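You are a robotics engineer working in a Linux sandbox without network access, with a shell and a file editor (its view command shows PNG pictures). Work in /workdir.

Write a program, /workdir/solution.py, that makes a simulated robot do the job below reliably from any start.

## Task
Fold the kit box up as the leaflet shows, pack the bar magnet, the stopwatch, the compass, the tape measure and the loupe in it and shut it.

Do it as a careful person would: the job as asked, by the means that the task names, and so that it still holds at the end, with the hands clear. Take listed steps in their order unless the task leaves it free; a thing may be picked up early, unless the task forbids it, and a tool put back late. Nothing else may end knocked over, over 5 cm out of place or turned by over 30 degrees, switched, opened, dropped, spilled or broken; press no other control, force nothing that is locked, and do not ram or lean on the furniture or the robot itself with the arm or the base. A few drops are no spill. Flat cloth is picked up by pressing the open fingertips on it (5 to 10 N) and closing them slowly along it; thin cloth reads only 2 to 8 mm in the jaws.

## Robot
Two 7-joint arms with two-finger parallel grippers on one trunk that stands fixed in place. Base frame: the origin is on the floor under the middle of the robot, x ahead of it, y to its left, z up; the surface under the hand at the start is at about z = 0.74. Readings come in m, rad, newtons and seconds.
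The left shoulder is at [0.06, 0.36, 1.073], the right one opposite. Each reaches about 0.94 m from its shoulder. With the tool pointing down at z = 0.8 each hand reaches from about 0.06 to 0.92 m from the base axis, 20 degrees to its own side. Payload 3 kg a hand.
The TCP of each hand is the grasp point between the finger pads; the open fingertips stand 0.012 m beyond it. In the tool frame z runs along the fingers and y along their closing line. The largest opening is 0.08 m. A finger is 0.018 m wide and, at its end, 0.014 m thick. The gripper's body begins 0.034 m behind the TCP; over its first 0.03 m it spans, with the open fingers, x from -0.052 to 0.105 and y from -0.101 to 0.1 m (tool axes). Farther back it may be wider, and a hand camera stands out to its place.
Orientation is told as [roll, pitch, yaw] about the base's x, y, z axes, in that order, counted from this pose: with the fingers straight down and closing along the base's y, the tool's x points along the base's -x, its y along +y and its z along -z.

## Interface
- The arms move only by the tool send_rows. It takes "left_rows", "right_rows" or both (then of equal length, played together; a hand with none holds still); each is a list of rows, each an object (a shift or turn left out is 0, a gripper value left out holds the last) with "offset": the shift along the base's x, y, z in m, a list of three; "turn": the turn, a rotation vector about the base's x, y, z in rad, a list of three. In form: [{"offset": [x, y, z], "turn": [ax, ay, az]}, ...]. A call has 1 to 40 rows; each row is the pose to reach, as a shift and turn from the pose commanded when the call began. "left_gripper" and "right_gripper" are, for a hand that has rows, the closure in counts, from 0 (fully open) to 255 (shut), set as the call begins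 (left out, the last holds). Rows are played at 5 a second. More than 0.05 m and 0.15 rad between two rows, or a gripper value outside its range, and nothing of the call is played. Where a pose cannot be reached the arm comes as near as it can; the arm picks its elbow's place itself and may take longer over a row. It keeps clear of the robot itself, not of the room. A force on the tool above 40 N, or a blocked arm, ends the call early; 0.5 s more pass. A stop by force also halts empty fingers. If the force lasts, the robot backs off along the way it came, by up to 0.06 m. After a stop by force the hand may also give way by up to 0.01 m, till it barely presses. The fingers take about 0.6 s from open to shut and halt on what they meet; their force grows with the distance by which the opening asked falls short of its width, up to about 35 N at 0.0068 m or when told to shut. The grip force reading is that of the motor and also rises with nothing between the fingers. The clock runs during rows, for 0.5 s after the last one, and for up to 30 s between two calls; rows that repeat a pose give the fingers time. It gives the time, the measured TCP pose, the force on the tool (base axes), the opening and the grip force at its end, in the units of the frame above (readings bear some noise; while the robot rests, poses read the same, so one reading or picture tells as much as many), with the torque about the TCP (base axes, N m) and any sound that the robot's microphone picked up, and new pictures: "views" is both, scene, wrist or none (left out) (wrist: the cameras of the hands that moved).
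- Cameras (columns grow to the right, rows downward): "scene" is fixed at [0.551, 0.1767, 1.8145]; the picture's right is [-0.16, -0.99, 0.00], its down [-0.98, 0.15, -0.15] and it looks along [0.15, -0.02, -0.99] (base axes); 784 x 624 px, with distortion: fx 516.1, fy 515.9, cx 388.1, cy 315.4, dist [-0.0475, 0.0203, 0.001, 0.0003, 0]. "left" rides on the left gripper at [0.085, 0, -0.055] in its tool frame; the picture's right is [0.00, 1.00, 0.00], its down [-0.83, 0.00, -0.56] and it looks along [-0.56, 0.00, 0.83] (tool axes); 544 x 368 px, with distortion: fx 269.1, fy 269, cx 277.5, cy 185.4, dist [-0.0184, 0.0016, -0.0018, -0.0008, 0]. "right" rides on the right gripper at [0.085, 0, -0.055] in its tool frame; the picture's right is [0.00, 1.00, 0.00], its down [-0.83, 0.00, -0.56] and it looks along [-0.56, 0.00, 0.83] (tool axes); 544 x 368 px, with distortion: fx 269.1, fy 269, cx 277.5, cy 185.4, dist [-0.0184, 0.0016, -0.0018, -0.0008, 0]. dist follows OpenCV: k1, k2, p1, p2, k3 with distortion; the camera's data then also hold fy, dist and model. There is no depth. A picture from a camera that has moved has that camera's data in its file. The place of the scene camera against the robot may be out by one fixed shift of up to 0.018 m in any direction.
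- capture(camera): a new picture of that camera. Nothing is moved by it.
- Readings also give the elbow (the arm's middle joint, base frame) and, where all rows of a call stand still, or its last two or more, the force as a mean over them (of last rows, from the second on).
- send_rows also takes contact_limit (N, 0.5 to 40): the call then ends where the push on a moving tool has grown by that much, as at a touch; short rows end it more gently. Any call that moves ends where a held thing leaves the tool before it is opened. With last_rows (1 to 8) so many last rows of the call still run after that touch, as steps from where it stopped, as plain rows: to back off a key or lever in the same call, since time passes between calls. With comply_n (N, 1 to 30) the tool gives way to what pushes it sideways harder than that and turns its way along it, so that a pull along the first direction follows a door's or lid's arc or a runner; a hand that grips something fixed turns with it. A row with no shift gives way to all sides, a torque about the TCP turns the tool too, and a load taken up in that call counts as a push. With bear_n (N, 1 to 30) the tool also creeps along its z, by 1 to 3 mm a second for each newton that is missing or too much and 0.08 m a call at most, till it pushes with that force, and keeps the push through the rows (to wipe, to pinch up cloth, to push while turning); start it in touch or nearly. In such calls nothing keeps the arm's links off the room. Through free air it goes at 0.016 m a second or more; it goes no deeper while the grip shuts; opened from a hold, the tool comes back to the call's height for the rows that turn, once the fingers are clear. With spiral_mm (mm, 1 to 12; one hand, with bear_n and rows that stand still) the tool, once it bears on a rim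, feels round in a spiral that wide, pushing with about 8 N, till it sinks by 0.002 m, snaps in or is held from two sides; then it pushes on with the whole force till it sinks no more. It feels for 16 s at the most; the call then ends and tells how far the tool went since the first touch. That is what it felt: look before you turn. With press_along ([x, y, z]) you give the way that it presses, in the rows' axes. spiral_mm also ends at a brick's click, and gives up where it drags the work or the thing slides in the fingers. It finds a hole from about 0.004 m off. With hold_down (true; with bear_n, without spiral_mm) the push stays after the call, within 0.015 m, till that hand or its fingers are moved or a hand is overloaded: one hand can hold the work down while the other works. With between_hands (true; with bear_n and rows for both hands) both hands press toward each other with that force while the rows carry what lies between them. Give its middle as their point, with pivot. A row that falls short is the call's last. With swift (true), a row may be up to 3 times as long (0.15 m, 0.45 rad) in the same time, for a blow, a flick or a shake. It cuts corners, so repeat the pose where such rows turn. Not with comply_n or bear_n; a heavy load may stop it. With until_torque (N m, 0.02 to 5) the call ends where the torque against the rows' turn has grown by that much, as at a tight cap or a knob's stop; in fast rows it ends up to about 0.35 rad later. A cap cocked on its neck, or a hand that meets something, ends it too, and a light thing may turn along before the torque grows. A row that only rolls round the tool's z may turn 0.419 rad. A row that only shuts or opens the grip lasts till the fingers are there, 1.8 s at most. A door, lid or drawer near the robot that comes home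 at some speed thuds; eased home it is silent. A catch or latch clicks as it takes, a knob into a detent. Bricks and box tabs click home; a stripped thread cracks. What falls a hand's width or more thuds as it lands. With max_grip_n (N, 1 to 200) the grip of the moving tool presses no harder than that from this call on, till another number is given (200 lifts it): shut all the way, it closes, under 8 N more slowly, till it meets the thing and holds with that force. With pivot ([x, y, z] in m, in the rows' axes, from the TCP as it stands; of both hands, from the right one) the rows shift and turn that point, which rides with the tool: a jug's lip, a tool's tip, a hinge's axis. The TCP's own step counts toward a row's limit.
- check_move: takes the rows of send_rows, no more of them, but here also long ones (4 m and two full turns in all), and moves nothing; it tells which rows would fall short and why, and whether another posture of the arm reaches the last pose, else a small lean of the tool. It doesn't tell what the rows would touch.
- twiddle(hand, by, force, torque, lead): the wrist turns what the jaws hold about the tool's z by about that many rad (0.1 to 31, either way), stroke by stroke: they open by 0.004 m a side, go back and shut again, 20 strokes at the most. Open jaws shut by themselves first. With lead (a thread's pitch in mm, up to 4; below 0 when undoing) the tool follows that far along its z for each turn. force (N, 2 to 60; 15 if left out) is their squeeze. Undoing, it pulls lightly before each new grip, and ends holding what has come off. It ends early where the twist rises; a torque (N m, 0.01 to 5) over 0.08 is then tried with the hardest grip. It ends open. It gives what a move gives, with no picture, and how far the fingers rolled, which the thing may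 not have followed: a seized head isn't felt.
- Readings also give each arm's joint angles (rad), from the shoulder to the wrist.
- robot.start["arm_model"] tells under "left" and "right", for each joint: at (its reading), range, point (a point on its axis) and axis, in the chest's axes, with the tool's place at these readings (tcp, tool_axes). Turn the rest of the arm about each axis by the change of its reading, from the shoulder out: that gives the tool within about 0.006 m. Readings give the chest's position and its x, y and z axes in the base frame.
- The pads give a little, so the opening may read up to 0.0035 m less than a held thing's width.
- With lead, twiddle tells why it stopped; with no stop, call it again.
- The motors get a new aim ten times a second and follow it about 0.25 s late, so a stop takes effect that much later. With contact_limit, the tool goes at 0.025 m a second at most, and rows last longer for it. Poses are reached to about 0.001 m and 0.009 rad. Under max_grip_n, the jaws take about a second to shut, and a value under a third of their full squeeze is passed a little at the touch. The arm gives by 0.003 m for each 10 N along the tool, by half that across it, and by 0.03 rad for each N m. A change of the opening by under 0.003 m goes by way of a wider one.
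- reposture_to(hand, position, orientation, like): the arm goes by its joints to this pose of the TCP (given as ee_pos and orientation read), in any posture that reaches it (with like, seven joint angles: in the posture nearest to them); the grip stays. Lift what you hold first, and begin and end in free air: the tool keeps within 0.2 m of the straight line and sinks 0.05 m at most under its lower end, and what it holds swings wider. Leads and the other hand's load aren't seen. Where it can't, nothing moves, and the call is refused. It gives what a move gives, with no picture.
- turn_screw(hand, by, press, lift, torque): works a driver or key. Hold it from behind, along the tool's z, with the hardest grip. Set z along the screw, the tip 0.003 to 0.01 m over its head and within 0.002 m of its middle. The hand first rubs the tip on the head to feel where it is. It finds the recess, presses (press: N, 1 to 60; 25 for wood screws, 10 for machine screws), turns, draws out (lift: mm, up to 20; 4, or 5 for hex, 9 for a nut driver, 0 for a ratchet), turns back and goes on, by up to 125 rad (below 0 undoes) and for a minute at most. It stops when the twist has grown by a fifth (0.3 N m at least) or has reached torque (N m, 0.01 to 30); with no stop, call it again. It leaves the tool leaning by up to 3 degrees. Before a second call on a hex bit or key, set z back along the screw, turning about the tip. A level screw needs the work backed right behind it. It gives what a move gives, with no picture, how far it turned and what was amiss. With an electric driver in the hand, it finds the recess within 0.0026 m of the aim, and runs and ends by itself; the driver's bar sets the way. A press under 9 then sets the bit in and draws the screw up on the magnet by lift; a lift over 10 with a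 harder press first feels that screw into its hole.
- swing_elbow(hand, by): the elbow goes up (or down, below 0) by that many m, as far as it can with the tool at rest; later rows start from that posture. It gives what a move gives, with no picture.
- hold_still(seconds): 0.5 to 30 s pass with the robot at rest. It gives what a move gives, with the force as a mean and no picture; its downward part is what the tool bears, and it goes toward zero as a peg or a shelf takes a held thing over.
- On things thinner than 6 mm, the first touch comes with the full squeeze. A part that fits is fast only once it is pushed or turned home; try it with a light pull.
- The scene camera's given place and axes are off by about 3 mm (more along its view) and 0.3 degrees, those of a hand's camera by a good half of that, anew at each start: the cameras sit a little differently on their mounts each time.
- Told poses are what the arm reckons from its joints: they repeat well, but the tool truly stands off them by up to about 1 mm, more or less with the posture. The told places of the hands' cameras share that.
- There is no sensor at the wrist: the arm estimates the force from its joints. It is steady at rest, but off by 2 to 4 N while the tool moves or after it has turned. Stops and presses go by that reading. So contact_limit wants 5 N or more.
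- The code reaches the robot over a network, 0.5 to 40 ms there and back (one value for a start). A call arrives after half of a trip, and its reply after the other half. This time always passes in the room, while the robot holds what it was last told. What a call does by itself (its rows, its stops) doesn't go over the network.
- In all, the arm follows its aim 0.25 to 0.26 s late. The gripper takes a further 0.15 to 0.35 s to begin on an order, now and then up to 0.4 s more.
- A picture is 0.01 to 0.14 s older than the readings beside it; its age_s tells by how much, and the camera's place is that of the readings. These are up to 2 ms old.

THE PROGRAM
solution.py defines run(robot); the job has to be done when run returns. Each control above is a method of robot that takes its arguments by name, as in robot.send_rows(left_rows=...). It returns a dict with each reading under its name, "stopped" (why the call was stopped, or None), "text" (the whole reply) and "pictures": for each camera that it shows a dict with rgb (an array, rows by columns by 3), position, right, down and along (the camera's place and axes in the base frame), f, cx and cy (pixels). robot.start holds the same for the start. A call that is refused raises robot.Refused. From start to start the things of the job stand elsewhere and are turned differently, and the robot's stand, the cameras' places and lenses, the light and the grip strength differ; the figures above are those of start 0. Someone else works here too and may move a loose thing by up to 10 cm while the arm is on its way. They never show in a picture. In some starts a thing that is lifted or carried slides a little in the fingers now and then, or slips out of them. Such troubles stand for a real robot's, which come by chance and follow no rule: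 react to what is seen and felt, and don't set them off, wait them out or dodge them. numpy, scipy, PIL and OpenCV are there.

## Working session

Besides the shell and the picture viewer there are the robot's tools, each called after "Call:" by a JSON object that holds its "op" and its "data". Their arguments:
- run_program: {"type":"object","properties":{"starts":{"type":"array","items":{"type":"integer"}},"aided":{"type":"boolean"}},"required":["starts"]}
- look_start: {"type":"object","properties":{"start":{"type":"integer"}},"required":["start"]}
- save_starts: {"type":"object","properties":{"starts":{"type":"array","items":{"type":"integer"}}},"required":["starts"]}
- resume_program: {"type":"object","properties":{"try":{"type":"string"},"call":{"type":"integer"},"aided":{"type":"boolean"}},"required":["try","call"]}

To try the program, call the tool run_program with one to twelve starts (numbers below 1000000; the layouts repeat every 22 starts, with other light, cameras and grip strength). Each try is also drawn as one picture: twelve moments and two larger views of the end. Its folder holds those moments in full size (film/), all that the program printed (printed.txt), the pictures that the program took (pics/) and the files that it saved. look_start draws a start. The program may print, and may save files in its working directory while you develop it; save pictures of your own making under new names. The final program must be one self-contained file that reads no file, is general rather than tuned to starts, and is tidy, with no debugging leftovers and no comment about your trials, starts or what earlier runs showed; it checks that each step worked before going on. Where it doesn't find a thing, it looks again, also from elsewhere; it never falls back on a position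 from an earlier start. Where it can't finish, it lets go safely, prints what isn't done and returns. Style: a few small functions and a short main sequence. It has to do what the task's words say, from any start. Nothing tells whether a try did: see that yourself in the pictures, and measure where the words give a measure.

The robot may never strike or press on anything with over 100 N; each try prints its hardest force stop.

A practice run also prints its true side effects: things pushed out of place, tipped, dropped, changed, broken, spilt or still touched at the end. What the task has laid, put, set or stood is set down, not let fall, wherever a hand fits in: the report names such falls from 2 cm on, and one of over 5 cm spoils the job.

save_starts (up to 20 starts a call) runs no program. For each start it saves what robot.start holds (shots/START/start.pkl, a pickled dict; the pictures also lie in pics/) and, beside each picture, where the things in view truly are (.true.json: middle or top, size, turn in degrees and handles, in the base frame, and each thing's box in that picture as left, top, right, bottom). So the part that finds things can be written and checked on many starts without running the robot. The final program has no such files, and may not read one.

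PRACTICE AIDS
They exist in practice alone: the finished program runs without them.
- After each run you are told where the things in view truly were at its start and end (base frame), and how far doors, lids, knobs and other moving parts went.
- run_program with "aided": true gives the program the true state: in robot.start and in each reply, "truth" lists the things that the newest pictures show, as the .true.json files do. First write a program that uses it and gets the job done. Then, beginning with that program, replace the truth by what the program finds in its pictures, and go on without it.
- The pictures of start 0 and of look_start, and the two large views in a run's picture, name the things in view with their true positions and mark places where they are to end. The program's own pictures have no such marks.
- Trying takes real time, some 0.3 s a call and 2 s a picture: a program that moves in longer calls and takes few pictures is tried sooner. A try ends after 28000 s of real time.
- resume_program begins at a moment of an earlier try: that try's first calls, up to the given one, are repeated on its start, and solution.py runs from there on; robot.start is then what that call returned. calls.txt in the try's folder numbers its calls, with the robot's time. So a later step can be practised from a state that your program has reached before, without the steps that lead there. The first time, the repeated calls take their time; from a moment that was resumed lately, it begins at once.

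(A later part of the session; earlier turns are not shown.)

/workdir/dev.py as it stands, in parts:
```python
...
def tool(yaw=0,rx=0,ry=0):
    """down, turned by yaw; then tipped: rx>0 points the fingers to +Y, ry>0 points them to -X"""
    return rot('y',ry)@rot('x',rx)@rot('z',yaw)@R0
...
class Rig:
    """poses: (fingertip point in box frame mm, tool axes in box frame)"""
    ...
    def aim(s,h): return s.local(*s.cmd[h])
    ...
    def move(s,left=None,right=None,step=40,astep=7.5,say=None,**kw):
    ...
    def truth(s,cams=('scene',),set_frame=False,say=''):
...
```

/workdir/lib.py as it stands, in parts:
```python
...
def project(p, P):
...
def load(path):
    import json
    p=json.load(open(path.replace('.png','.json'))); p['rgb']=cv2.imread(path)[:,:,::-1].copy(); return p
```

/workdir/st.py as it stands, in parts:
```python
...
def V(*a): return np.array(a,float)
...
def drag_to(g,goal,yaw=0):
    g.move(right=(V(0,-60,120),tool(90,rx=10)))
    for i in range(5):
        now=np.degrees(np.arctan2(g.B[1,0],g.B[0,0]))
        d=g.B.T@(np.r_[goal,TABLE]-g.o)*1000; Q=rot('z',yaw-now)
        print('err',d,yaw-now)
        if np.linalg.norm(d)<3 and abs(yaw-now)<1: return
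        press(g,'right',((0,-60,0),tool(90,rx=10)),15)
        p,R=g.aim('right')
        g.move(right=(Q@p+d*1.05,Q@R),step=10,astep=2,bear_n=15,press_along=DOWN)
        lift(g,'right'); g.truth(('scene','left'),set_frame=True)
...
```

View /workdir/start0/pics/000_scene.png

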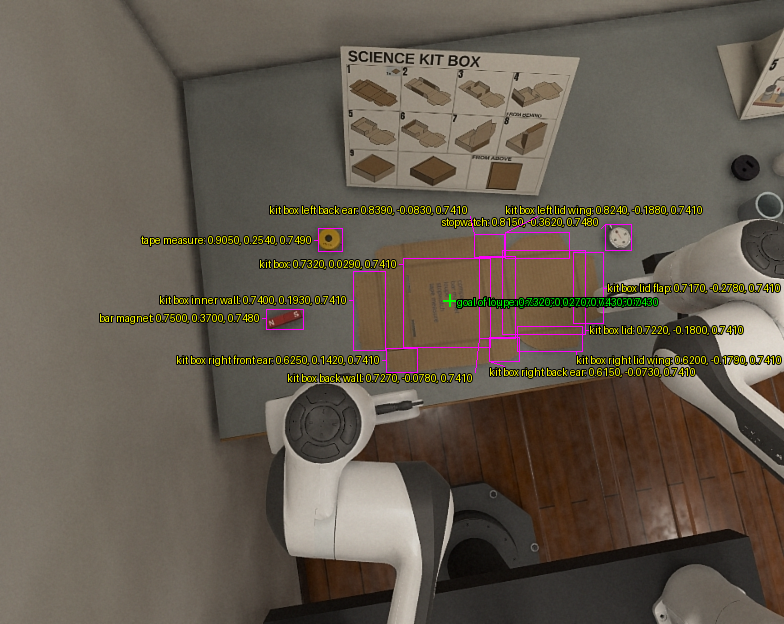

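```bash
cd /workdir
cat > e1.py <<'EOF'
RLID=tool(0,rx=32)
def on_lid(a,bw=90,x=0,R=RLID):
    u=lambda d:V(0,-np.cos(np.radians(d)),np.sin(np.radians(d)))
    H=V(x,-81.5,2.5)+51.3*u(bw); n=u(a-90)
    if a<58: return (H+152.8*u(a)+1.5*n+16*R[:,2]-54*R[:,1],R)
    d=np.interp(a,(58,80,112,148),(137,130,130,91))
    p=H+d*u(a)+1.5*n-54*R[:,1]
    if a>=148:
        y=-83.5+80*R[1,1]; e=np.radians(180-a)
        p=V(x,y,53.8+(y+81.5)*np.tan(e)+1.5/np.cos(e))-40*R[:,1]
    return (p,R)
RT=tool(-90,rx=-35)
def tuck(y,z): return (V(0,y,z)+9*RT[:,0]*np.sign(RT[1,0]),RT)
def run(robot):
    g=Rig(robot); g.truth(('scene',),True)
    p,R=on_lid(30,30); p=p+(0,-20,0)
    g.move(left=(V(0,260,130),RT),right=[(p+(0,0,150),R),(p,R)],right_gripper=0,left_gripper=0,say='start')
    g.move(right=[on_lid(a,a) for a in range(30,91,5)],step=20,say='up'); g.truth(('left',))
    g.move(right=[on_lid(a) for a in range(93,153,3)]+[on_lid(152)],step=10,say='152'); g.truth(('left','scene'))
    g.move(left=[tuck(110,110),tuck(82,108)],step=20,say='near',views='both'); g.truth((None,))
    g.move(left=[tuck(72,104),tuck(58,97)],step=3,say='pushed',views='both'); g.truth((None,))
    g.move(left=[tuck(64,70)],right=[on_lid(165)],step=3,say='165',views='both'); g.truth((None,))
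    g.move(left=[tuck(67,70)],right=[on_lid(168)],step=1.5,say='168',views='both'); g.truth((None,))
    g.move(left=[tuck(76,72),tuck(130,90)],step=10,say='off',views='both'); g.truth((None,))
    g.move(right=[on_lid(180)],step=1.5,say='180',views='both'); g.truth((None,'left'))
    g.r.hold_still(seconds=6)
    p,R=g.aim('right'); g.move(right=[(p+(0,-4,4),R),(p+(0,-20,40),R),(p+(0,-60,120),R)],step=8); g.truth(('scene','left'))
    g.r.hold_still(seconds=20); g.truth(('scene','left'))
EOF
cat dev.py st.py e1.py > solution.py
```

```text
(no output)
```

Call:
{"op": "resume_program", "data": {"try": "runs/031_start0", "call": 286, "aided": true}}

```text
start 0: the program ran to its end; ended at 578 s after 21 calls; force stops 0; side effects: none; picture: runs/034_start0/film.png
truly, at the start (base frame, m): kit box middle [0.732, 0.029, 0.741], turned 177.0 degrees; bar magnet middle [0.75, 0.37, 0.748], turned -79.0 degrees; kit box inside top [0.732, 0.027, 0.743], turned 177.0 degrees; stopwatch middle [0.815, -0.362, 0.748], turned -69.0 degrees; compass middle [0.585, 0.304, 0.748], turned -109.0 degrees; tape measure middle [0.905, 0.254, 0.749], turned -109.0 degrees; loupe middle [0.684, -0.37, 0.751], turned -77.0 degrees; kit box right lid wing middle [0.62, -0.179, 0.741], turned to 0.0 degrees (shut 90.0, open 0.0); kit box lid flap middle [0.717, -0.278, 0.741], turned to 0.0 degrees (shut 90.0, open 0.0); kit box lid middle [0.722, -0.18, 0.741], turned to 0.0 degrees (shut 90.0, open 0.0); kit box right back ear middle [0.615, -0.073, 0.741], turned to 0.0 degrees (shut 90.0, open 0.0); kit box left lid wing middle [0.824, -0.188, 0.741], turned to 0.0 degrees (shut 90.0, open 0.0); kit box back wall middle [0.727, -0.078, 0.741], turned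 to -0.0 degrees (shut 90.0, open 0.0); kit box right front ear middle [0.625, 0.142, 0.741], turned to -0.0 degrees (shut 90.0, open 0.0); kit box left back ear middle [0.839, -0.083, 0.741], turned to 0.0 degrees (shut 90.0, open 0.0); kit box inner wall middle [0.74, 0.193, 0.741], turned to -0.0 degrees (shut 90.0, open 0.0)
truly, at the end (base frame, m): kit box middle [0.568, 0.039, 0.741], turned 179.0 degrees; compass middle [0.625, 0.23, 0.748], turned -122.0 degrees; kit box wall top middle [0.57, 0.118, 0.793], turned to 86.9 degrees (shut 90.0, open 0.0); kit box front wall middle [0.57, 0.121, 0.767], turned to 89.4 degrees (shut 90.0, open 0.0); kit box lid flap middle [0.569, 0.109, 0.776], turned to 88.6 degrees (shut 90.0, open 0.0); kit box right front ear middle [0.512, 0.119, 0.767], turned to 89.6 degrees (shut 90.0, open 0.0); kit box back wall middle [0.567, -0.044, 0.767], turned to 87.4 degrees (shut 90.0, open 0.0); kit box lid middle [0.568, 0.032, 0.795], turned to 90.8 degrees (shut 90.0, open 0.0); kit box right back ear middle [0.508, -0.038, 0.767], turned to 89.4 degrees (shut 90.0, open 0.0); kit box right lid wing middle [0.485, 0.037, 0.775], turned to 87.8 degrees (shut 90.0, open 0.0); kit box left lid wing middle [0.651, 0.034, 0.775], turned to 87.8 degrees (shut 90.0, open 0.0); kit box right side middle [0.481, 0.041, 0.767], turned to 89.1 degrees (shut 90.0, open 0.0); kit box left side middle [0.655, 0.038, 0.767], turned to 89.1 degrees (shut 90.0, open 0.0)
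truly, parts that move: kit box right lid wing turns from 90 (shut) to 0 (open) degrees: 0 at the start, 0 to 87.8 on the way, 87.8 at the end; kit box lid flap turns from 90 (shut) to 0 (open) degrees: 0 at the start, 0 to 113.9 on the way, 88.6 at the end; kit box lid turns from 90 (shut) to 0 (open) degrees: 0 at the start, -0.2 to 90.8 on the way, 90.8 at the end; kit box right back ear turns from 90 (shut) to 0 (open) degrees: 0 at the start, 0 to 90 on the way, 89.4 at the end; kit box left lid wing turns from 90 (shut) to 0 (open) degrees: 0 at the start, 0 to 87.8 on the way, 87.8 at the end; kit box back wall turns from 90 (shut) to 0 (open) degrees: -0 at the start, -0 to 90.5 on the way, 87.4 at the end; kit box right front ear turns from 90 (shut) to 0 (open) degrees: -0 at the start, -0 to 89.6 on the way, 89.6 at the end; kit box left back ear turns from 90 (shut) to 0 (open) degrees: 0 at the start, 0 to 90 on the way, 89.4 at the end
   T  box [0.568, 0.038, 0.741] yaw -1.0 tilt 0 fBE=85 FW=89 WT=87 IW=92 BW=38 nW=82 fW=84 FL=79
2 start: l [  0.1 258.7 132.8] F[-3.1 -5.5  8.4] g79.9 e0.35 | r [   0.2 -315.1   61.4] F[ 3.9 -1.5 -0.2] g79.4 e-0.21
3 up: r [   0.9 -129.   155.2] F[ 0.8 -2.9  1.1] g79.4 e-0.20
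   T  box [0.568, 0.038, 0.741] yaw -1.0 tilt 0 fS=89 nBE=89 fBE=89 WT=87 BW=86 LID=6 nW=82 fW=84 FL=79
5 152: r [  0.7 -49.7  69.3] F[ 0.4 -2.8  2.9] g79.7 e-0.14
   T  box [0.568, 0.039, 0.741] yaw -1.0 tilt 0 nS=89 fS=89 nBE=90 fBE=90 FW=89 WT=87 BW=90 LID=60 nW=87 fW=87 FL=79
8 near: l [ -0.6  88.4 105.2] F[-2.  -5.8  8.9] g79.9 e0.29
   T  box [0.568, 0.039, 0.741] yaw -1.0 tilt 0 nS=89 fS=89 nBE=90 fBE=90 FW=89 WT=87 BW=90 LID=60 nW=87 fW=87 FL=79
9 pushed: l [-0.5 64.7 94.6] F[-3.2 -3.5  8.7] g79.9 e0.28
   T  box [0.568, 0.039, 0.741] yaw -1.0 tilt 0 nBE=90 fBE=90 FW=89 WT=87 IW=92 BW=90 LID=60 nW=87 fW=87 FL=114
10 165: l [-0.6 70.  67. ] F[-3.7 -3.7  9.9] g79.9 e0.28 | r [  0.9 -50.4  53.3] F[ 3.3 -3.4  4.2] g79.9 e-0.13
   T  box [0.568, 0.039, 0.741] yaw -1.0 tilt 0 nS=89 fS=89 nFE=90 nBE=90 fBE=89 FW=89 WT=87 BW=87 LID=76 nW=87 fW=87 FL=110
11 168: l [-0.5 73.7 67.6] F[-3.1 -5.4  9.4] g79.9 e0.28 | r [  1.  -50.1  48.8] F[ 0.5 -3.8  3.4] g79.9 e-0.13
   T  box [0.568, 0.039, 0.741] yaw -1.0 tilt 0 nS=89 fS=89 nFE=90 nBE=89 FW=89 WT=87 BW=86 LID=80 nW=88 fW=88 FL=104
12 off: l [ -0.4 135.2  87.1] F[-3.9 -7.4  9.1] g79.9 e0.30
   T  box [0.568, 0.039, 0.741] yaw -1.0 tilt 0 nS=89 fS=89 nFE=90 nBE=89 FW=89 WT=87 BW=86 LID=80 nW=88 fW=88 FL=93
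13 180: r [  0.7 -49.4  34.6] F[ 2.2 -1.2  1.9] g79.9 e-0.12
   T  box [0.568, 0.039, 0.741] yaw -1.0 tilt 0 nS=89 fS=89 nFE=90 nBE=89 FW=89 WT=87 BW=87 LID=91 nW=88 fW=88 FL=89
   T  box [0.568, 0.039, 0.741] yaw -1.0 tilt 0 nS=89 fS=89 nFE=90 nBE=89 FW=89 WT=87 BW=87 LID=91 nW=88 fW=88 FL=89
   T  box [0.568, 0.039, 0.741] yaw -1.0 tilt 0 nS=89 fS=89 nFE=90 nBE=89 FW=89 WT=87 BW=87 LID=91 nW=88 fW=88 FL=89
```

View /workdir/runs/034_start0/film.png

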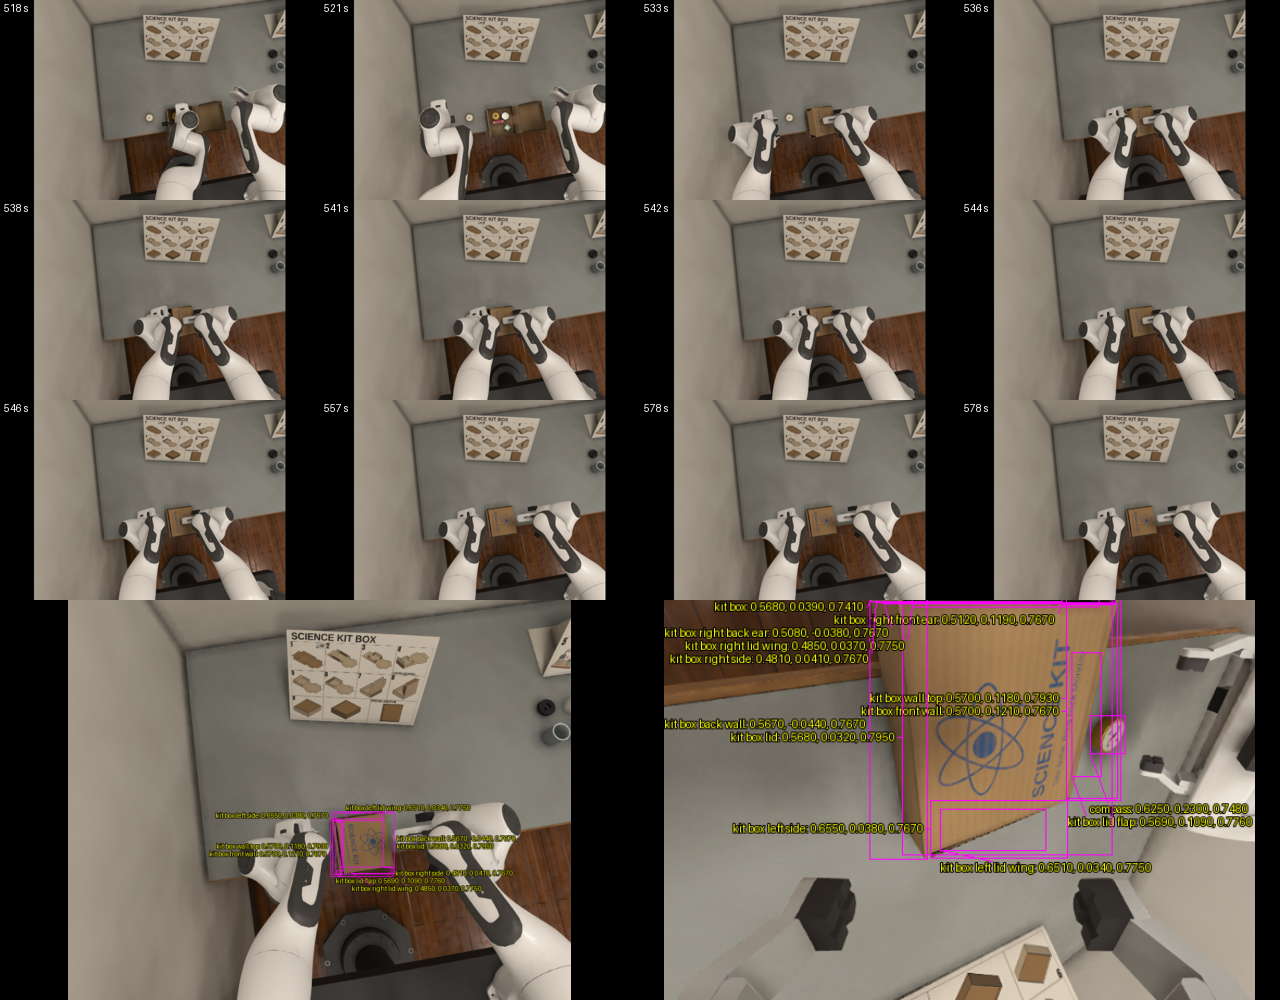

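```bash
cd /workdir
cp e1.py tmp/e_shut.py; cat runs/034_start0/calls.txt | tail -24 | cut -c1-150; ls runs/034_start0/pics | grep png | tail -32 | tr '\n' ' '
```

```text
284 516.4 s send_rows
285 517.9 s send_rows
286 520.6 s send_rows
287 520.6 s capture
288 524.3 s send_rows
289 528.2 s send_rows
290 528.2 s capture
291 532.9 s send_rows
292 532.9 s capture
293 533.0 s capture
294 535.5 s send_rows
295 538.0 s send_rows
296 540.6 s send_rows
297 541.7 s send_rows
298 543.7 s send_rows
299 546.2 s send_rows
300 546.3 s capture
301 552.8 s hold_still
302 556.9 s send_rows
303 556.9 s capture
304 557.0 s capture
305 577.5 s hold_still
306 577.5 s capture
307 577.5 s capture
345_scene.png 348_left.png 350_left.png 351_scene.png 352_left.png 352_scene.png 353_left.png 353_scene.png 354_left.png 354_right.png 354_scene.png 355_left.png 355_right.png 355_scene.png 356_left.png 356_scene.png 357_right.png 357_scene.png 358_left.png 361_scene.png 362_left.png 364_scene.png 365_left.png 
```

```bash
cd /workdir; cat lib.py; cat tmp/ortho.py; python3 - <<'EOF'
import json,glob
for s in range(22):
    T={}
    for f in glob.glob(f'shots/{s}/pics/*.true.json'):
        d=json.load(open(f))
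        for t in (d['things'] if isinstance(d,dict) else d): T[t['name']]=t
    def f(n):
        t=T.get(n)
        return f"{t['centre'][0]:.3f},{t['centre'][1]:+.3f},{t['yaw']%360:3.0f}" if t else '      -        '
    print(s,' | '.join(f(n) for n in ('kit box','compass','bar magnet','tape measure','loupe','stopwatch')),T['kit box']['centre'][2])
print(T['stopwatch'],T['loupe'],T['compass'],T['tape measure'],T['bar magnet'])
EOF
```

```text
import numpy as np, cv2
from scipy.spatial.transform import Rotation as Rot
R0 = np.diag([-1., 1., -1.])
def ori2R(o): return Rot.from_euler('xyz', o).as_matrix() @ R0
def R2ori(R): return Rot.from_matrix(R @ R0.T).as_euler('xyz')
def K(p): return np.array([[p['f'],0,p['cx']],[0,p['fy'],p['cy']],[0,0,1.]])
def camR(p): return np.array([p['right'],p['down'],p['along']],float)
def project(p, P):
    P=np.asarray(P,float); sh=P.shape[:-1]
    c=(P.reshape(-1,3)-np.asarray(p['position']))@camR(p).T
    z=np.maximum(c[:,2],1e-3)
    x=c[:,0]/z;y=c[:,1]/z
    k1,k2,p1,p2,k3=p['dist']
    r2=x*x+y*y; g=1+k1*r2+k2*r2*r2+k3*r2**3
    xd=x*g+2*p1*x*y+p2*(r2+2*x*x); yd=y*g+p1*(r2+2*y*y)+2*p2*x*y
    uv=np.stack([p['f']*xd+p['cx'],p['fy']*yd+p['cy']],-1)
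    uv[(c[:,2]<=1e-3)|(r2>4)]=-1e4
    return uv.reshape(*sh,2)
def rays(p, uv):
    uv=np.asarray(uv,float).reshape(-1,1,2)
    n=cv2.undistortPoints(uv,K(p),np.asarray(p['dist'],float)).reshape(-1,2)
    return np.c_[n,np.ones(len(n))]@camR(p)
def on_plane(p, uv, z):
    d=rays(p,uv); o=np.asarray(p['position'])
    return o+d*((z-o[2])/d[:,2])[:,None]
def load(path):
    import json
    p=json.load(open(path.replace('.png','.json'))); p['rgb']=cv2.imread(path)[:,:,::-1].copy(); return p
import sys; sys.path.insert(0,'/workdir')
from lib import *
def ortho(p,c,yaw,X=(-0.16,0.16),Y=(-0.35,0.21),res=0.00033,z=0.743):
    # picture: right = -Y, down = -X
    ys=np.arange(Y[1],Y[0],-res); xs=np.arange(X[1],X[0],-res)
    YY,XX=np.meshgrid(ys,xs)
    cs,sn=np.cos(yaw),np.sin(yaw)
    P=np.stack([c[0]+cs*XX-sn*YY,c[1]+sn*XX+cs*YY,np.full_like(XX,z)],-1)
    uv=project(p,P).astype(np.float32)
    return cv2.remap(p['rgb'],uv[...,0],uv[...,1],cv2.INTER_CUBIC)
def grid(im,X=(-0.16,0.16),Y=(-0.35,0.21),res=0.00033):
    for y in np.arange(-0.34,0.21,0.02):
        c=int((Y[1]-y)/res); cv2.line(im,(c,0),(c,12),(255,255,0),1); cv2.putText(im,str(int(round(y*1000))),(c-14,26),0,0.4,(255,255,0),1)
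    for x in np.arange(-0.14,0.16,0.02):
        r=int((X[1]-x)/res); cv2.line(im,(0,r),(12,r),(255,255,0),1); cv2.putText(im,str(int(round(x*1000))),(14,r+4),0,0.4,(255,255,0),1)
    for y in np.arange(-0.34,0.21,0.02):
        for x in np.arange(-0.14,0.16,0.02):
            cv2.circle(im,(int((Y[1]-y)/res),int((X[1]-x)/res)),1,(0,255,255),-1)
    return im
if __name__=='__main__':
    c=(0.732,0.029); yaw=np.radians(-2.75)
    a=ortho(load('runs/004_start0/pics/009_left.png'),c,yaw)
    b=ortho(load('runs/004_start0/pics/011_right.png'),c,yaw)
    k=int((0.21+0.035)/0.00033)
    a[:,k:]=b[:,k:]
    cv2.imwrite('tmp/a.png',grid(a)[:,:,::-1])
0 0.732,+0.029,177 | 0.585,+0.304,251 | 0.750,+0.370,281 | 0.905,+0.254,251 | 0.684,-0.370,283 | 0.815,-0.362,291 0.741
1 0.699,+0.036,190 | 0.622,+0.347,307 | 0.720,+0.322,268 | 0.923,+0.312,304 | 0.814,-0.362,255 | 0.887,-0.325,291 0.741
2 0.683,+0.041,187 | 0.624,+0.341,242 | 0.732,+0.306,285 | 0.839,+0.218,252 | 0.574,-0.287,327 | 0.804,-0.338,281 0.741
3 0.707,+0.058,180 | 0.571,+0.253,283 | 0.751,+0.314,261 | 0.854,+0.247,252 | 0.601,-0.345,276 | 0.900,-0.260,265 0.741
4 0.681,+0.040,174 | 0.657,+0.314,240 | 0.755,+0.369,261 | 0.818,+0.326,287 | 0.760,-0.351,322 | 0.874,-0.354,229 0.741
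5 0.694,+0.028,184 | 0.661,+0.327,247 | 0.753,+0.335,258 | 0.922,+0.268,282 | 0.698,-0.374,312 | 0.807,-0.347,225 0.741
6 0.717,+0.088,182 | 0.573,+0.320,271 | 0.731,+0.341,290 | 0.843,+0.273,271 | 0.672,-0.316,284 | 0.769,-0.331,241 0.741
7 0.697,+0.080,182 | 0.573,+0.317,283 | 0.740,+0.335,287 | 0.830,+0.262,258 | 0.819,-0.369,288 | 0.851,-0.272,251 0.741
8 0.693,+0.056,179 | 0.670,+0.290,258 | 0.762,+0.382,285 | 0.838,+0.339,300 | 0.606,-0.323,305 | 0.824,-0.341,248 0.741
9 0.699,+0.079,179 | 0.674,+0.325,255 | 0.763,+0.375,261 | 0.839,+0.357,262 | 0.601,-0.317,313 | 0.776,-0.359,255 0.741
10 0.694,+0.067,183 | 0.580,+0.293,305 | 0.724,+0.358,281 | 0.891,+0.333,249 | 0.649,-0.335,309 | 0.835,-0.349,254 0.741
11 0.694,+0.059,197 | 0.585,+0.278,258 | 0.743,+0.332,249 | 0.835,+0.226,283 | 0.682,-0.300,309 | 0.801,-0.338,224 0.741
12 0.718,+0.031,169 | 0.576,+0.275,234 | 0.748,+0.371,279 | 0.835,+0.351,268 | 0.754,-0.326,259 | 0.929,-0.265,236 0.741
13 0.722,+0.060,164 | 0.657,+0.292,301 | 0.772,+0.343,265 | 0.837,+0.272,262 | 0.804,-0.294,313 | 0.926,-0.273,292 0.741
14 0.715,+0.043,166 | 0.575,+0.291,276 | 0.743,+0.312,277 | 0.806,+0.347,301 | 0.737,-0.326,283 | 0.829,-0.318,244 0.741
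15 0.697,+0.048,194 | 0.619,+0.285,263 | 0.762,+0.311,265 | 0.837,+0.272,265 | 0.579,-0.339,275 | 0.889,-0.308,293 0.741
16 0.723,+0.027,174 | 0.747,+0.272,263 | 0.744,+0.363,305 | 0.872,+0.227,269 | 0.748,-0.375,274 | 0.825,-0.283,295 0.741
17 0.683,+0.035,172 | 0.577,+0.261,265 | 0.771,+0.315,263 | 0.855,+0.278,250 | 0.743,-0.379,263 | 0.829,-0.348,276 0.741
18 0.711,+0.022,173 | 0.633,+0.263,278 | 0.743,+0.346,272 | 0.844,+0.313,293 | 0.757,-0.364,298 | 0.847,-0.346,285 0.741
19 0.701,+0.079,183 | 0.656,+0.316,248 | 0.740,+0.335,268 | 0.809,+0.278,287 | 0.598,-0.346,271 | 0.914,-0.317,223 0.741
20 0.707,+0.058,188 | 0.563,+0.272,271 | 0.771,+0.351,279 | 0.825,+0.310,270 | 0.705,-0.367,324 | 0.885,-0.347,275 0.741
21 0.716,+0.028,183 | 0.584,+0.251,298 | 0.724,+0.341,258 | 0.836,+0.289,275 | 0.619,-0.338,255 | 0.928,-0.306,226 0.741
{'name': 'stopwatch', 'centre': [0.928, -0.306, 0.748], 'size': [0.05, 0.059, 0.017], 'yaw': -134.0, 'tilt': 0, 'foot_top_z': [0.74, 0.757]} {'name': 'loupe', 'centre': [0.619, -0.338, 0.751], 'size': [0.034, 0.034, 0.022], 'yaw': -105.0, 'tilt': 0, 'foot_top_z': [0.74, 0.762]} {'name': 'compass', 'centre': [0.584, 0.251, 0.748], 'size': [0.045, 0.045, 0.017], 'yaw': -62.0, 'tilt': 0, 'foot_top_z': [0.74, 0.757], 'box': [212, 89, 255, 134]} {'name': 'tape measure', 'centre': [0.836, 0.289, 0.749], 'size': [0.048, 0.048, 0.018], 'yaw': -85.0, 'tilt': 0, 'foot_top_z': [0.74, 0.758], 'box': [253, 252, 287, 278]} {'name': 'bar magnet', 'centre': [0.724, 0.341, 0.748], 'size': [0.072, 0.018, 0.016], 'yaw': -102.0, 'tilt': 0, 'foot_top_z': [0.74, 0.756], 'box': [282, 199, 336, 223]}
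```

```bash
cd /workdir; python3 - <<'EOF'
import cv2,numpy as np,glob
ims=[]
for s in (1,2,3,5,8,11,14,17,20):
    im=cv2.imread(f'shots/{s}/pics/000_left.png' if s%2 else f'shots/{s}/pics/000_right.png'); cv2.putText(im,str(s),(5,20),0,0.7,(0,255,255),2); ims.append(im)
cv2.imwrite('tmp/s.png',np.vstack([np.hstack(ims[i:i+3]) for i in (0,3,6)]))
EOF
```

```text
(no output)
```

View /workdir/tmp/s.png

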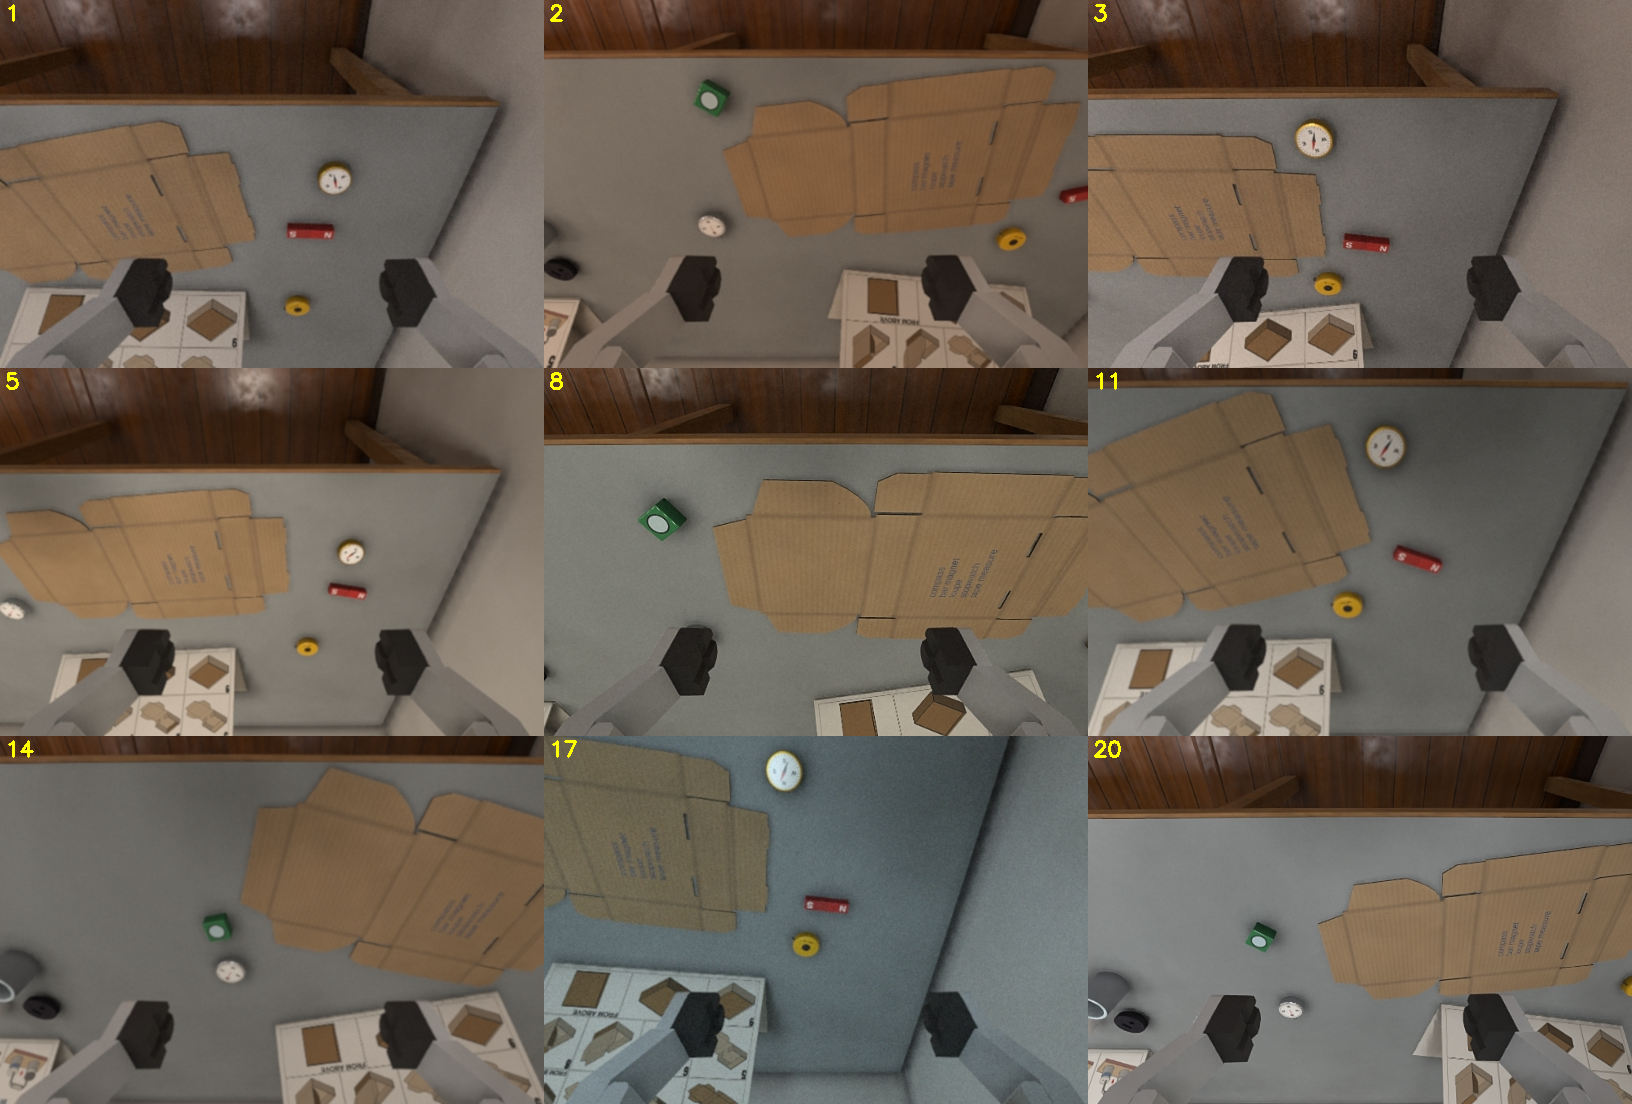

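```bash
cd /workdir; cat > tmp/edge.py <<'EOF'
import sys; sys.path.insert(0,'/workdir')
from lib import *
def top(p,xr=(1.15,0.40),yr=(0.65,-0.75),res=0.002,z=0.74):
    xs=np.arange(xr[0],xr[1],-res); ys=np.arange(yr[0],yr[1],-res)
    YY,XX=np.meshgrid(ys,xs); uv=project(p,np.stack([XX,YY,np.full_like(XX,z)],-1)).astype(np.float32)
    return cv2.remap(p['rgb'],uv[...,0],uv[...,1],cv2.INTER_LINEAR),xs,ys
ims=[]
for s in range(22):
    out=[]
    for c,y in (('left',0.35),('right',-0.3)):
        p=load(f'shots/{s}/pics/000_{c}.png')
        im,xs,ys=top(p,(0.56,0.48),(y+0.05,y-0.05),0.0005)
        im=im.astype(float); r=np.median(np.log((im[...,0]+3)/(im[...,2]+3)),1); l=np.median(im.sum(2),1)
        g=np.diff(cv2.GaussianBlur(r[:,None],(1,9),0)[:,0]); k=np.argmax(g[:100])
        gl=np.diff(cv2.GaussianBlur(l[:,None],(1,7),0)[:,0]); k2=k+6+np.argmin(gl[k+6:k+50])
        out.append((xs[k],xs[k2]))
    print(s,np.round(out,4).ravel())
    p=load(f'shots/{s}/pics/000_scene.png'); im,_,_=top(p,res=0.004)
    for x in (0.52,0.86): cv2.line(im,(0,int((1.15-x)/0.004)),(350,int((1.15-x)/0.004)),(255,0,0),1)
    cv2.line(im,(25,0),(25,200),(255,0,0),1); cv2.putText(im,str(s),(5,15),0,0.5,(255,255,0),1); ims.append(im)
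ims+= [ims[0]*0]*2
cv2.imwrite('tmp/s.png',np.vstack([np.hstack(ims[i:i+4]) for i in range(0,24,4)])[:,:,::-1])
EOF
python3 tmp/edge.py
```

```text
0 [0.524 0.515 0.554 0.551]
1 [0.523  0.511  0.529  0.5045]
2 [0.5275 0.52   0.524  0.5155]
3 [0.5235 0.5115 0.527  0.52  ]
4 [0.5265 0.519  0.5245 0.5135]
5 [0.5255 0.52   0.524  0.5015]
6 [0.5265 0.5205 0.5265 0.51  ]
7 [0.524  0.5185 0.5215 0.516 ]
8 [0.529  0.5185 0.5145 0.4945]
9 [0.523  0.5135 0.56   0.557 ]
10 [0.56   0.539  0.5315 0.5285]
11 [0.5255 0.51   0.529  0.5225]
12 [0.5235 0.5115 0.5265 0.5205]
13 [0.5265 0.516  0.526  0.519 ]
14 [0.5255 0.5175 0.525  0.5025]
15 [0.512 0.496 0.527 0.521]
16 [0.544  0.541  0.554  0.5315]
17 [0.539 0.536 0.521 0.515]
18 [0.525  0.5125 0.5495 0.534 ]
19 [0.528 0.517 0.527 0.518]
20 [0.528  0.5195 0.524  0.5135]
21 [0.5265 0.518  0.526  0.519 ]
```

View /workdir/tmp/s.png

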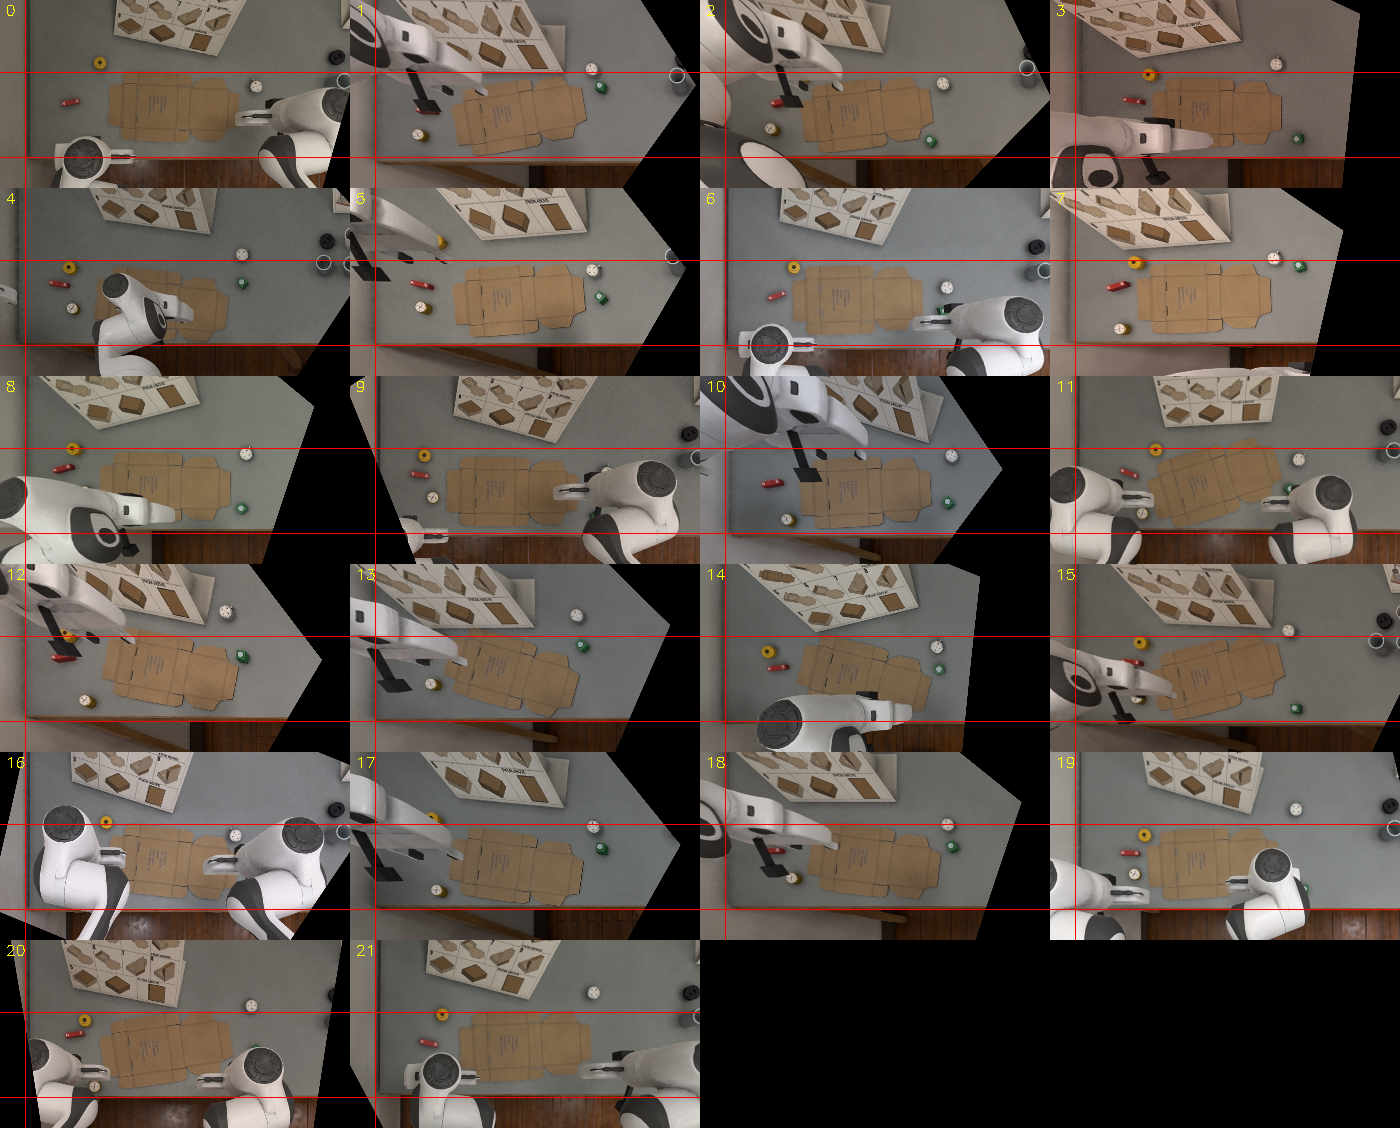

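```bash
cd /workdir; cat > tmp/layout.py <<'EOF'
import numpy as np, sys, cv2
from scipy.optimize import minimize
# shapes as (vertices, radius); gap by separating directions
D=np.stack([np.cos(np.radians(np.arange(0,360,5))),np.sin(np.radians(np.arange(0,360,5)))],1)
def rect(c,a,hu,hv,u0=0):
    u=np.array([np.cos(a),np.sin(a)]); v=np.array([-u[1],u[0]])
    return np.array([c+(u0+i*hu)*u+j*hv*v for i in(-1,1) for j in(-1,1)])
def sup(V,r): return (V@D.T).max(0)+r
def gap(a,b): return (-np.roll(b,36)-a).max()
names='SLCTM'; W=dict(S=50,L=34,C=45,T=48,M=18)
def shapes(x):
    I={};F={}
    for i,n in enumerate(names):
        c=x[3*i:3*i+2]; a=x[3*i+2]/40; v=np.array([-np.sin(a),np.cos(a)])
        I[n]={'S':lambda:np.maximum(sup(c[None],25),sup(np.array([c+31*v,c-31*v]),4)),'L':lambda:sup(rect(c,a,17,17),0),'C':lambda:sup(c[None],22.5),'T':lambda:sup(c[None],26),'M':lambda:sup(rect(c,a,9,36),0)}[n]()
        F[n]=[sup(rect(c,a,10,9,s*(W[n]/2+10)),0) for s in(-1,1)]
    return I,F
def cons(x,order):
    I,F=shapes(x); g=[]
    for i,n in enumerate(order):
        s=I[n]; g+=[81-s[0],81-s[36],69-s[18],77-s[54]]
        for f in F[n]: g+=[84-f[0],84-f[36],72-f[18],76-f[54]]
        for m in order[:i]:
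            g.append(gap(I[n],I[m])); g+=[gap(f,I[m]) for f in F[n]]
            if ANY: g+=[gap(f,I[n]) for f in F[m]]
    return np.array(g)
ANY=sys.argv[1]=='any'; order=sys.argv[2]
rng=np.random.default_rng(0); res=[]
for k in range(int(sys.argv[3])):
    x=np.r_[(rng.uniform(-1,1,(5,3))*(50,45,63)).ravel(),-20]
    r=minimize(lambda x:-x[-1],x,jac=lambda x:np.r_[np.zeros(15),-1],constraints={'type':'ineq','fun':lambda x:cons(x,order)-x[-1]},method='SLSQP',options={'maxiter':60})
    res.append((cons(r.x,order).min(),r.x))
res.sort(key=lambda t:-t[0])
for m,x in res[:4]: print(round(m,1),{n:(round(x[3*i]),round(x[3*i+1]),round(np.degrees(x[3*i+2]/40))%180) for i,n in enumerate(names)})
EOF
(timeout 280 python3 tmp/layout.py any SLCTM 120 > tmp/l1.txt &  timeout 280 python3 tmp/layout.py ord MSTCL 120 > tmp/l2.txt; wait); cat tmp/l1.txt tmp/l2.txt
```

```text
6.5 {'S': (-23, 32, 35), 'L': (-57, -24, 90), 'C': (-11, -31, 50), 'T': (40, 26, 49), 'M': (47, -35, 146)}
6.5 {'S': (45, 20, 124), 'L': (-5, 23, 80), 'C': (-52, 23, 66), 'T': (-32, -42, 159), 'M': (34, -39, 46)}
6.4 {'S': (7, -7, 78), 'L': (41, -43, 30), 'C': (52, 23, 113), 'T': (-33, 37, 9), 'M': (-48, -35, 32)}
6.0 {'S': (-26, 25, 53), 'L': (3, -37, 140), 'C': (53, -22, 66), 'T': (33, 35, 148), 'M': (-42, -41, 50)}
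9.1 {'S': (40, -26, 53), 'L': (-27, -51, 0), 'C': (-49, -3, 113), 'T': (31, 34, 154), 'M': (-21, 27, 40)}
8.2 {'S': (-43, 21, 124), 'L': (-42, -36, 42), 'C': (33, 38, 156), 'T': (15, -43, 6), 'M': (32, -2, 75)}
8.0 {'S': (38, 17, 91), 'L': (38, -47, 19), 'C': (-26, 39, 18), 'T': (-47, -14, 74), 'M': (-9, -34, 145)}
7.7 {'S': (-43, 4, 122), 'L': (-38, -48, 18), 'C': (33, -47, 177), 'T': (22, 35, 167), 'M': (27, -7, 90)}
```

```bash
cd /workdir; python3 - <<'EOF'
s=open('tmp/layout.py').read()
s=s.replace("    return np.array(g)","""    for i in range(5):
        a=x[3*i+2]/40; g+=[x[3*i+1]-100*abs(np.sin(a))-31*abs(np.cos(a))+122, np.degrees(a)+15, 105-np.degrees(a)]
    return np.array(g)""").replace("x=np.r_[(rng.uniform(-1,1,(5,3))*(50,45,63)).ravel(),-20]","x=np.r_[(rng.uniform(-1,1,(5,3))*(50,45,35)+(0,0,30)).ravel(),-20]").replace("default_rng(0)","default_rng(int(sys.argv[4]))")
open('tmp/layout.py','w').write(s)
EOF
(timeout 400 python3 tmp/layout.py any SLCTM 200 1 > tmp/l1.txt &  timeout 400 python3 tmp/layout.py any SLCTM 200 2 > tmp/l2.txt; wait); cat tmp/l1.txt tmp/l2.txt
```

```text
5.0 {'S': (5, 27, 49), 'L': (56, 29, 80), 'C': (-53, 25, 65), 'T': (34, -36, 170), 'M': (-28, -36, 30)}
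4.5 {'S': (35, -40, 25), 'L': (-42, -55, 0), 'C': (-54, 25, 66), 'T': (-14, -10, 96), 'M': (35, 36, 70)}
4.3 {'S': (37, 35, 34), 'L': (-42, 43, 19), 'C': (-42, -3, 41), 'T': (-11, -47, 171), 'M': (45, -25, 44)}
4.3 {'S': (18, -42, 29), 'L': (3, 31, 90), 'C': (-41, -29, 40), 'T': (51, 24, 65), 'M': (-47, 31, 40)}
6.1 {'S': (6, -5, 82), 'L': (41, -51, 1), 'C': (52, 23, 97), 'T': (-33, 37, 17), 'M': (-48, -36, 31)}
5.1 {'S': (43, 27, 50), 'L': (-34, -55, 0), 'C': (-19, -10, 10), 'T': (34, -41, 17), 'M': (-39, 37, 69)}
4.7 {'S': (47, 25, 56), 'L': (-3, 29, 100), 'C': (28, -50, 17), 'T': (-50, 24, 61), 'M': (-27, -35, 170)}
4.6 {'S': (-29, -29, 41), 'L': (2, 31, 61), 'C': (-48, 27, 55), 'T': (50, 19, 100), 'M': (39, -37, 33)}
```

```bash
cd /workdir; cat kin.py; python3 - <<'EOF'
import pickle
s=pickle.load(open('/workdir/shots/3/start.pkl','rb'))
print([k for k in s]); print({k:(v if k!='rgb' else v.shape) for k,v in s['pictures']['left'].items()})
for i in range(0,22,3):
    s=pickle.load(open(f'/workdir/shots/{i}/start.pkl','rb')); print(i,s['chest position'] if 'chest position' in s else [ (k,s[k]) for k in s if 'chest' in k][0], [ (s[k]) for k in s if 'joint' in k])
EOF
```

```text
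"""offline Panda model (world frame, m)"""
import numpy as np, pickle
from scipy.spatial.transform import Rotation as Rot
from scipy.optimize import least_squares
AM=pickle.load(open('/workdir/shots/0/start.pkl','rb'))['arm_model']
CH=np.array([0,0,1.073])
def rodr(a,t):
    Kx=np.array([[0,-a[2],a[1]],[a[2],0,-a[0]],[-a[1],a[0],0]])
    return np.eye(3)+np.sin(t)*Kx+(1-np.cos(t))*Kx@Kx
def fk(h,q):
    m=AM[h]; R=np.eye(3); t=np.zeros(3); pts=[]; axs=[]
    for i in range(7):
        a=np.array(m['axis'][i]); a/=np.linalg.norm(a); p=np.array(m['point'][i])
        pts.append(R@p+t+CH); axs.append(R@a)
        Ri=rodr(a,q[i]-m['at'][i]); t=t+R@(p-Ri@p); R=R@Ri
    return R@np.array(m['tcp'])+t+CH, R@np.array(m['tool_axes']).T, np.array(pts), np.array(axs)
def ik(h,p,R,q0=None,w=0.003):
    m=AM[h]; lo,hi=np.array(m['range']).T
    q0=np.array(m['at'] if q0 is None else q0)
    def f(q):
        P,Q,_,_=fk(h,q)
        return np.r_[(P-p)*10,Rot.from_matrix(Q@R.T).as_rotvec(),w*(q-q0)]
    r=least_squares(f,np.clip(q0,lo+1e-3,hi-1e-3),bounds=(lo,hi))
    return r.x,np.linalg.norm(r.fun[:3])*100,np.degrees(np.linalg.norm(r.fun[3:6]))
['stopped', 'text', 'time', 'left_ee_pos', 'left_orientation', 'left_wrist_force', 'left_moment', 'left_finger_gap', 'left_gripper_force', 'left_joint angles', 'left_elbow', 'right_ee_pos', 'right_orientation', 'right_wrist_force', 'right_moment', 'right_finger_gap', 'right_gripper_force', 'right_joint angles', 'right_elbow', 'chest position', 'chest axes', 'pictures', 'arm_model']
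{'position': array([0.4356, 0.3137, 1.0454]), 'right': array([ 7.0e-04,  1.0e+00, -3.5e-03]), 'down': array([0.8277, 0.0014, 0.5613]), 'along': array([ 0.5613, -0.0032, -0.8277]), 'f': 269.1, 'cx': 277.5, 'cy': 185.4, 'fy': 269.0, 'dist': array([-0.0184,  0.0016, -0.0018, -0.0008,  0.    ]), 'model': 'radial', 'age_s': 0.028, 'rgb': (368, 544, 3)}
0 [0.0, 0.0001, 1.073] [[0.119, -0.14, 0.113, 2.25, 0.016, 1.028, 0.223], [0.106, 0.199, 0.087, 1.962, -0.019, 0.984, 0.204]]
3 [-0.0001, 0.0001, 1.0728] [[0.024, -0.141, 0.075, 2.457, 0.016, 0.826, 0.087], [0.101, -0.052, 0.086, 2.133, 0.005, 1.061, 0.185]]
6 [-0.0001, 0.0, 1.073] [[-0.005, -0.15, 0.082, 2.342, 0.016, 0.948, 0.068], [0.283, 0.134, 0.087, 2.03, -0.014, 0.979, 0.375]]
9 [-0.0, -0.0001, 1.0729] [[0.009, -0.129, 0.002, 2.361, 0.0, 0.911, 0.01], [0.283, 0.328, 0.084, 1.792, -0.03, 1.023, 0.379]]
12 [-0.0001, 0.0001, 1.073] [[0.044, -0.305, 0.056, 2.436, 0.021, 1.011, 0.087], [0.284, 0.133, 0.077, 2.107, -0.014, 0.902, 0.37]]
15 [0.0, 0.0, 1.0731] [[0.044, -0.288, 0.066, 2.409, 0.021, 1.023, 0.096], [0.374, -0.086, 0.087, 2.236, 0.009, 0.99, 0.456]]
18 [0.0001, 0.0, 1.0732] [[0.101, -0.318, 0.122, 2.412, 0.044, 1.045, 0.197], [0.202, 0.141, 0.096, 1.955, -0.016, 1.047, 0.305]]
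21 [0.0001, -0.0001, 1.0732] [[0.094, 0.023, 0.026, 2.302, -0.002, 0.815, 0.12], [0.229, 0.094, 0.098, 2.112, -0.01, 0.935, 0.333]]
```

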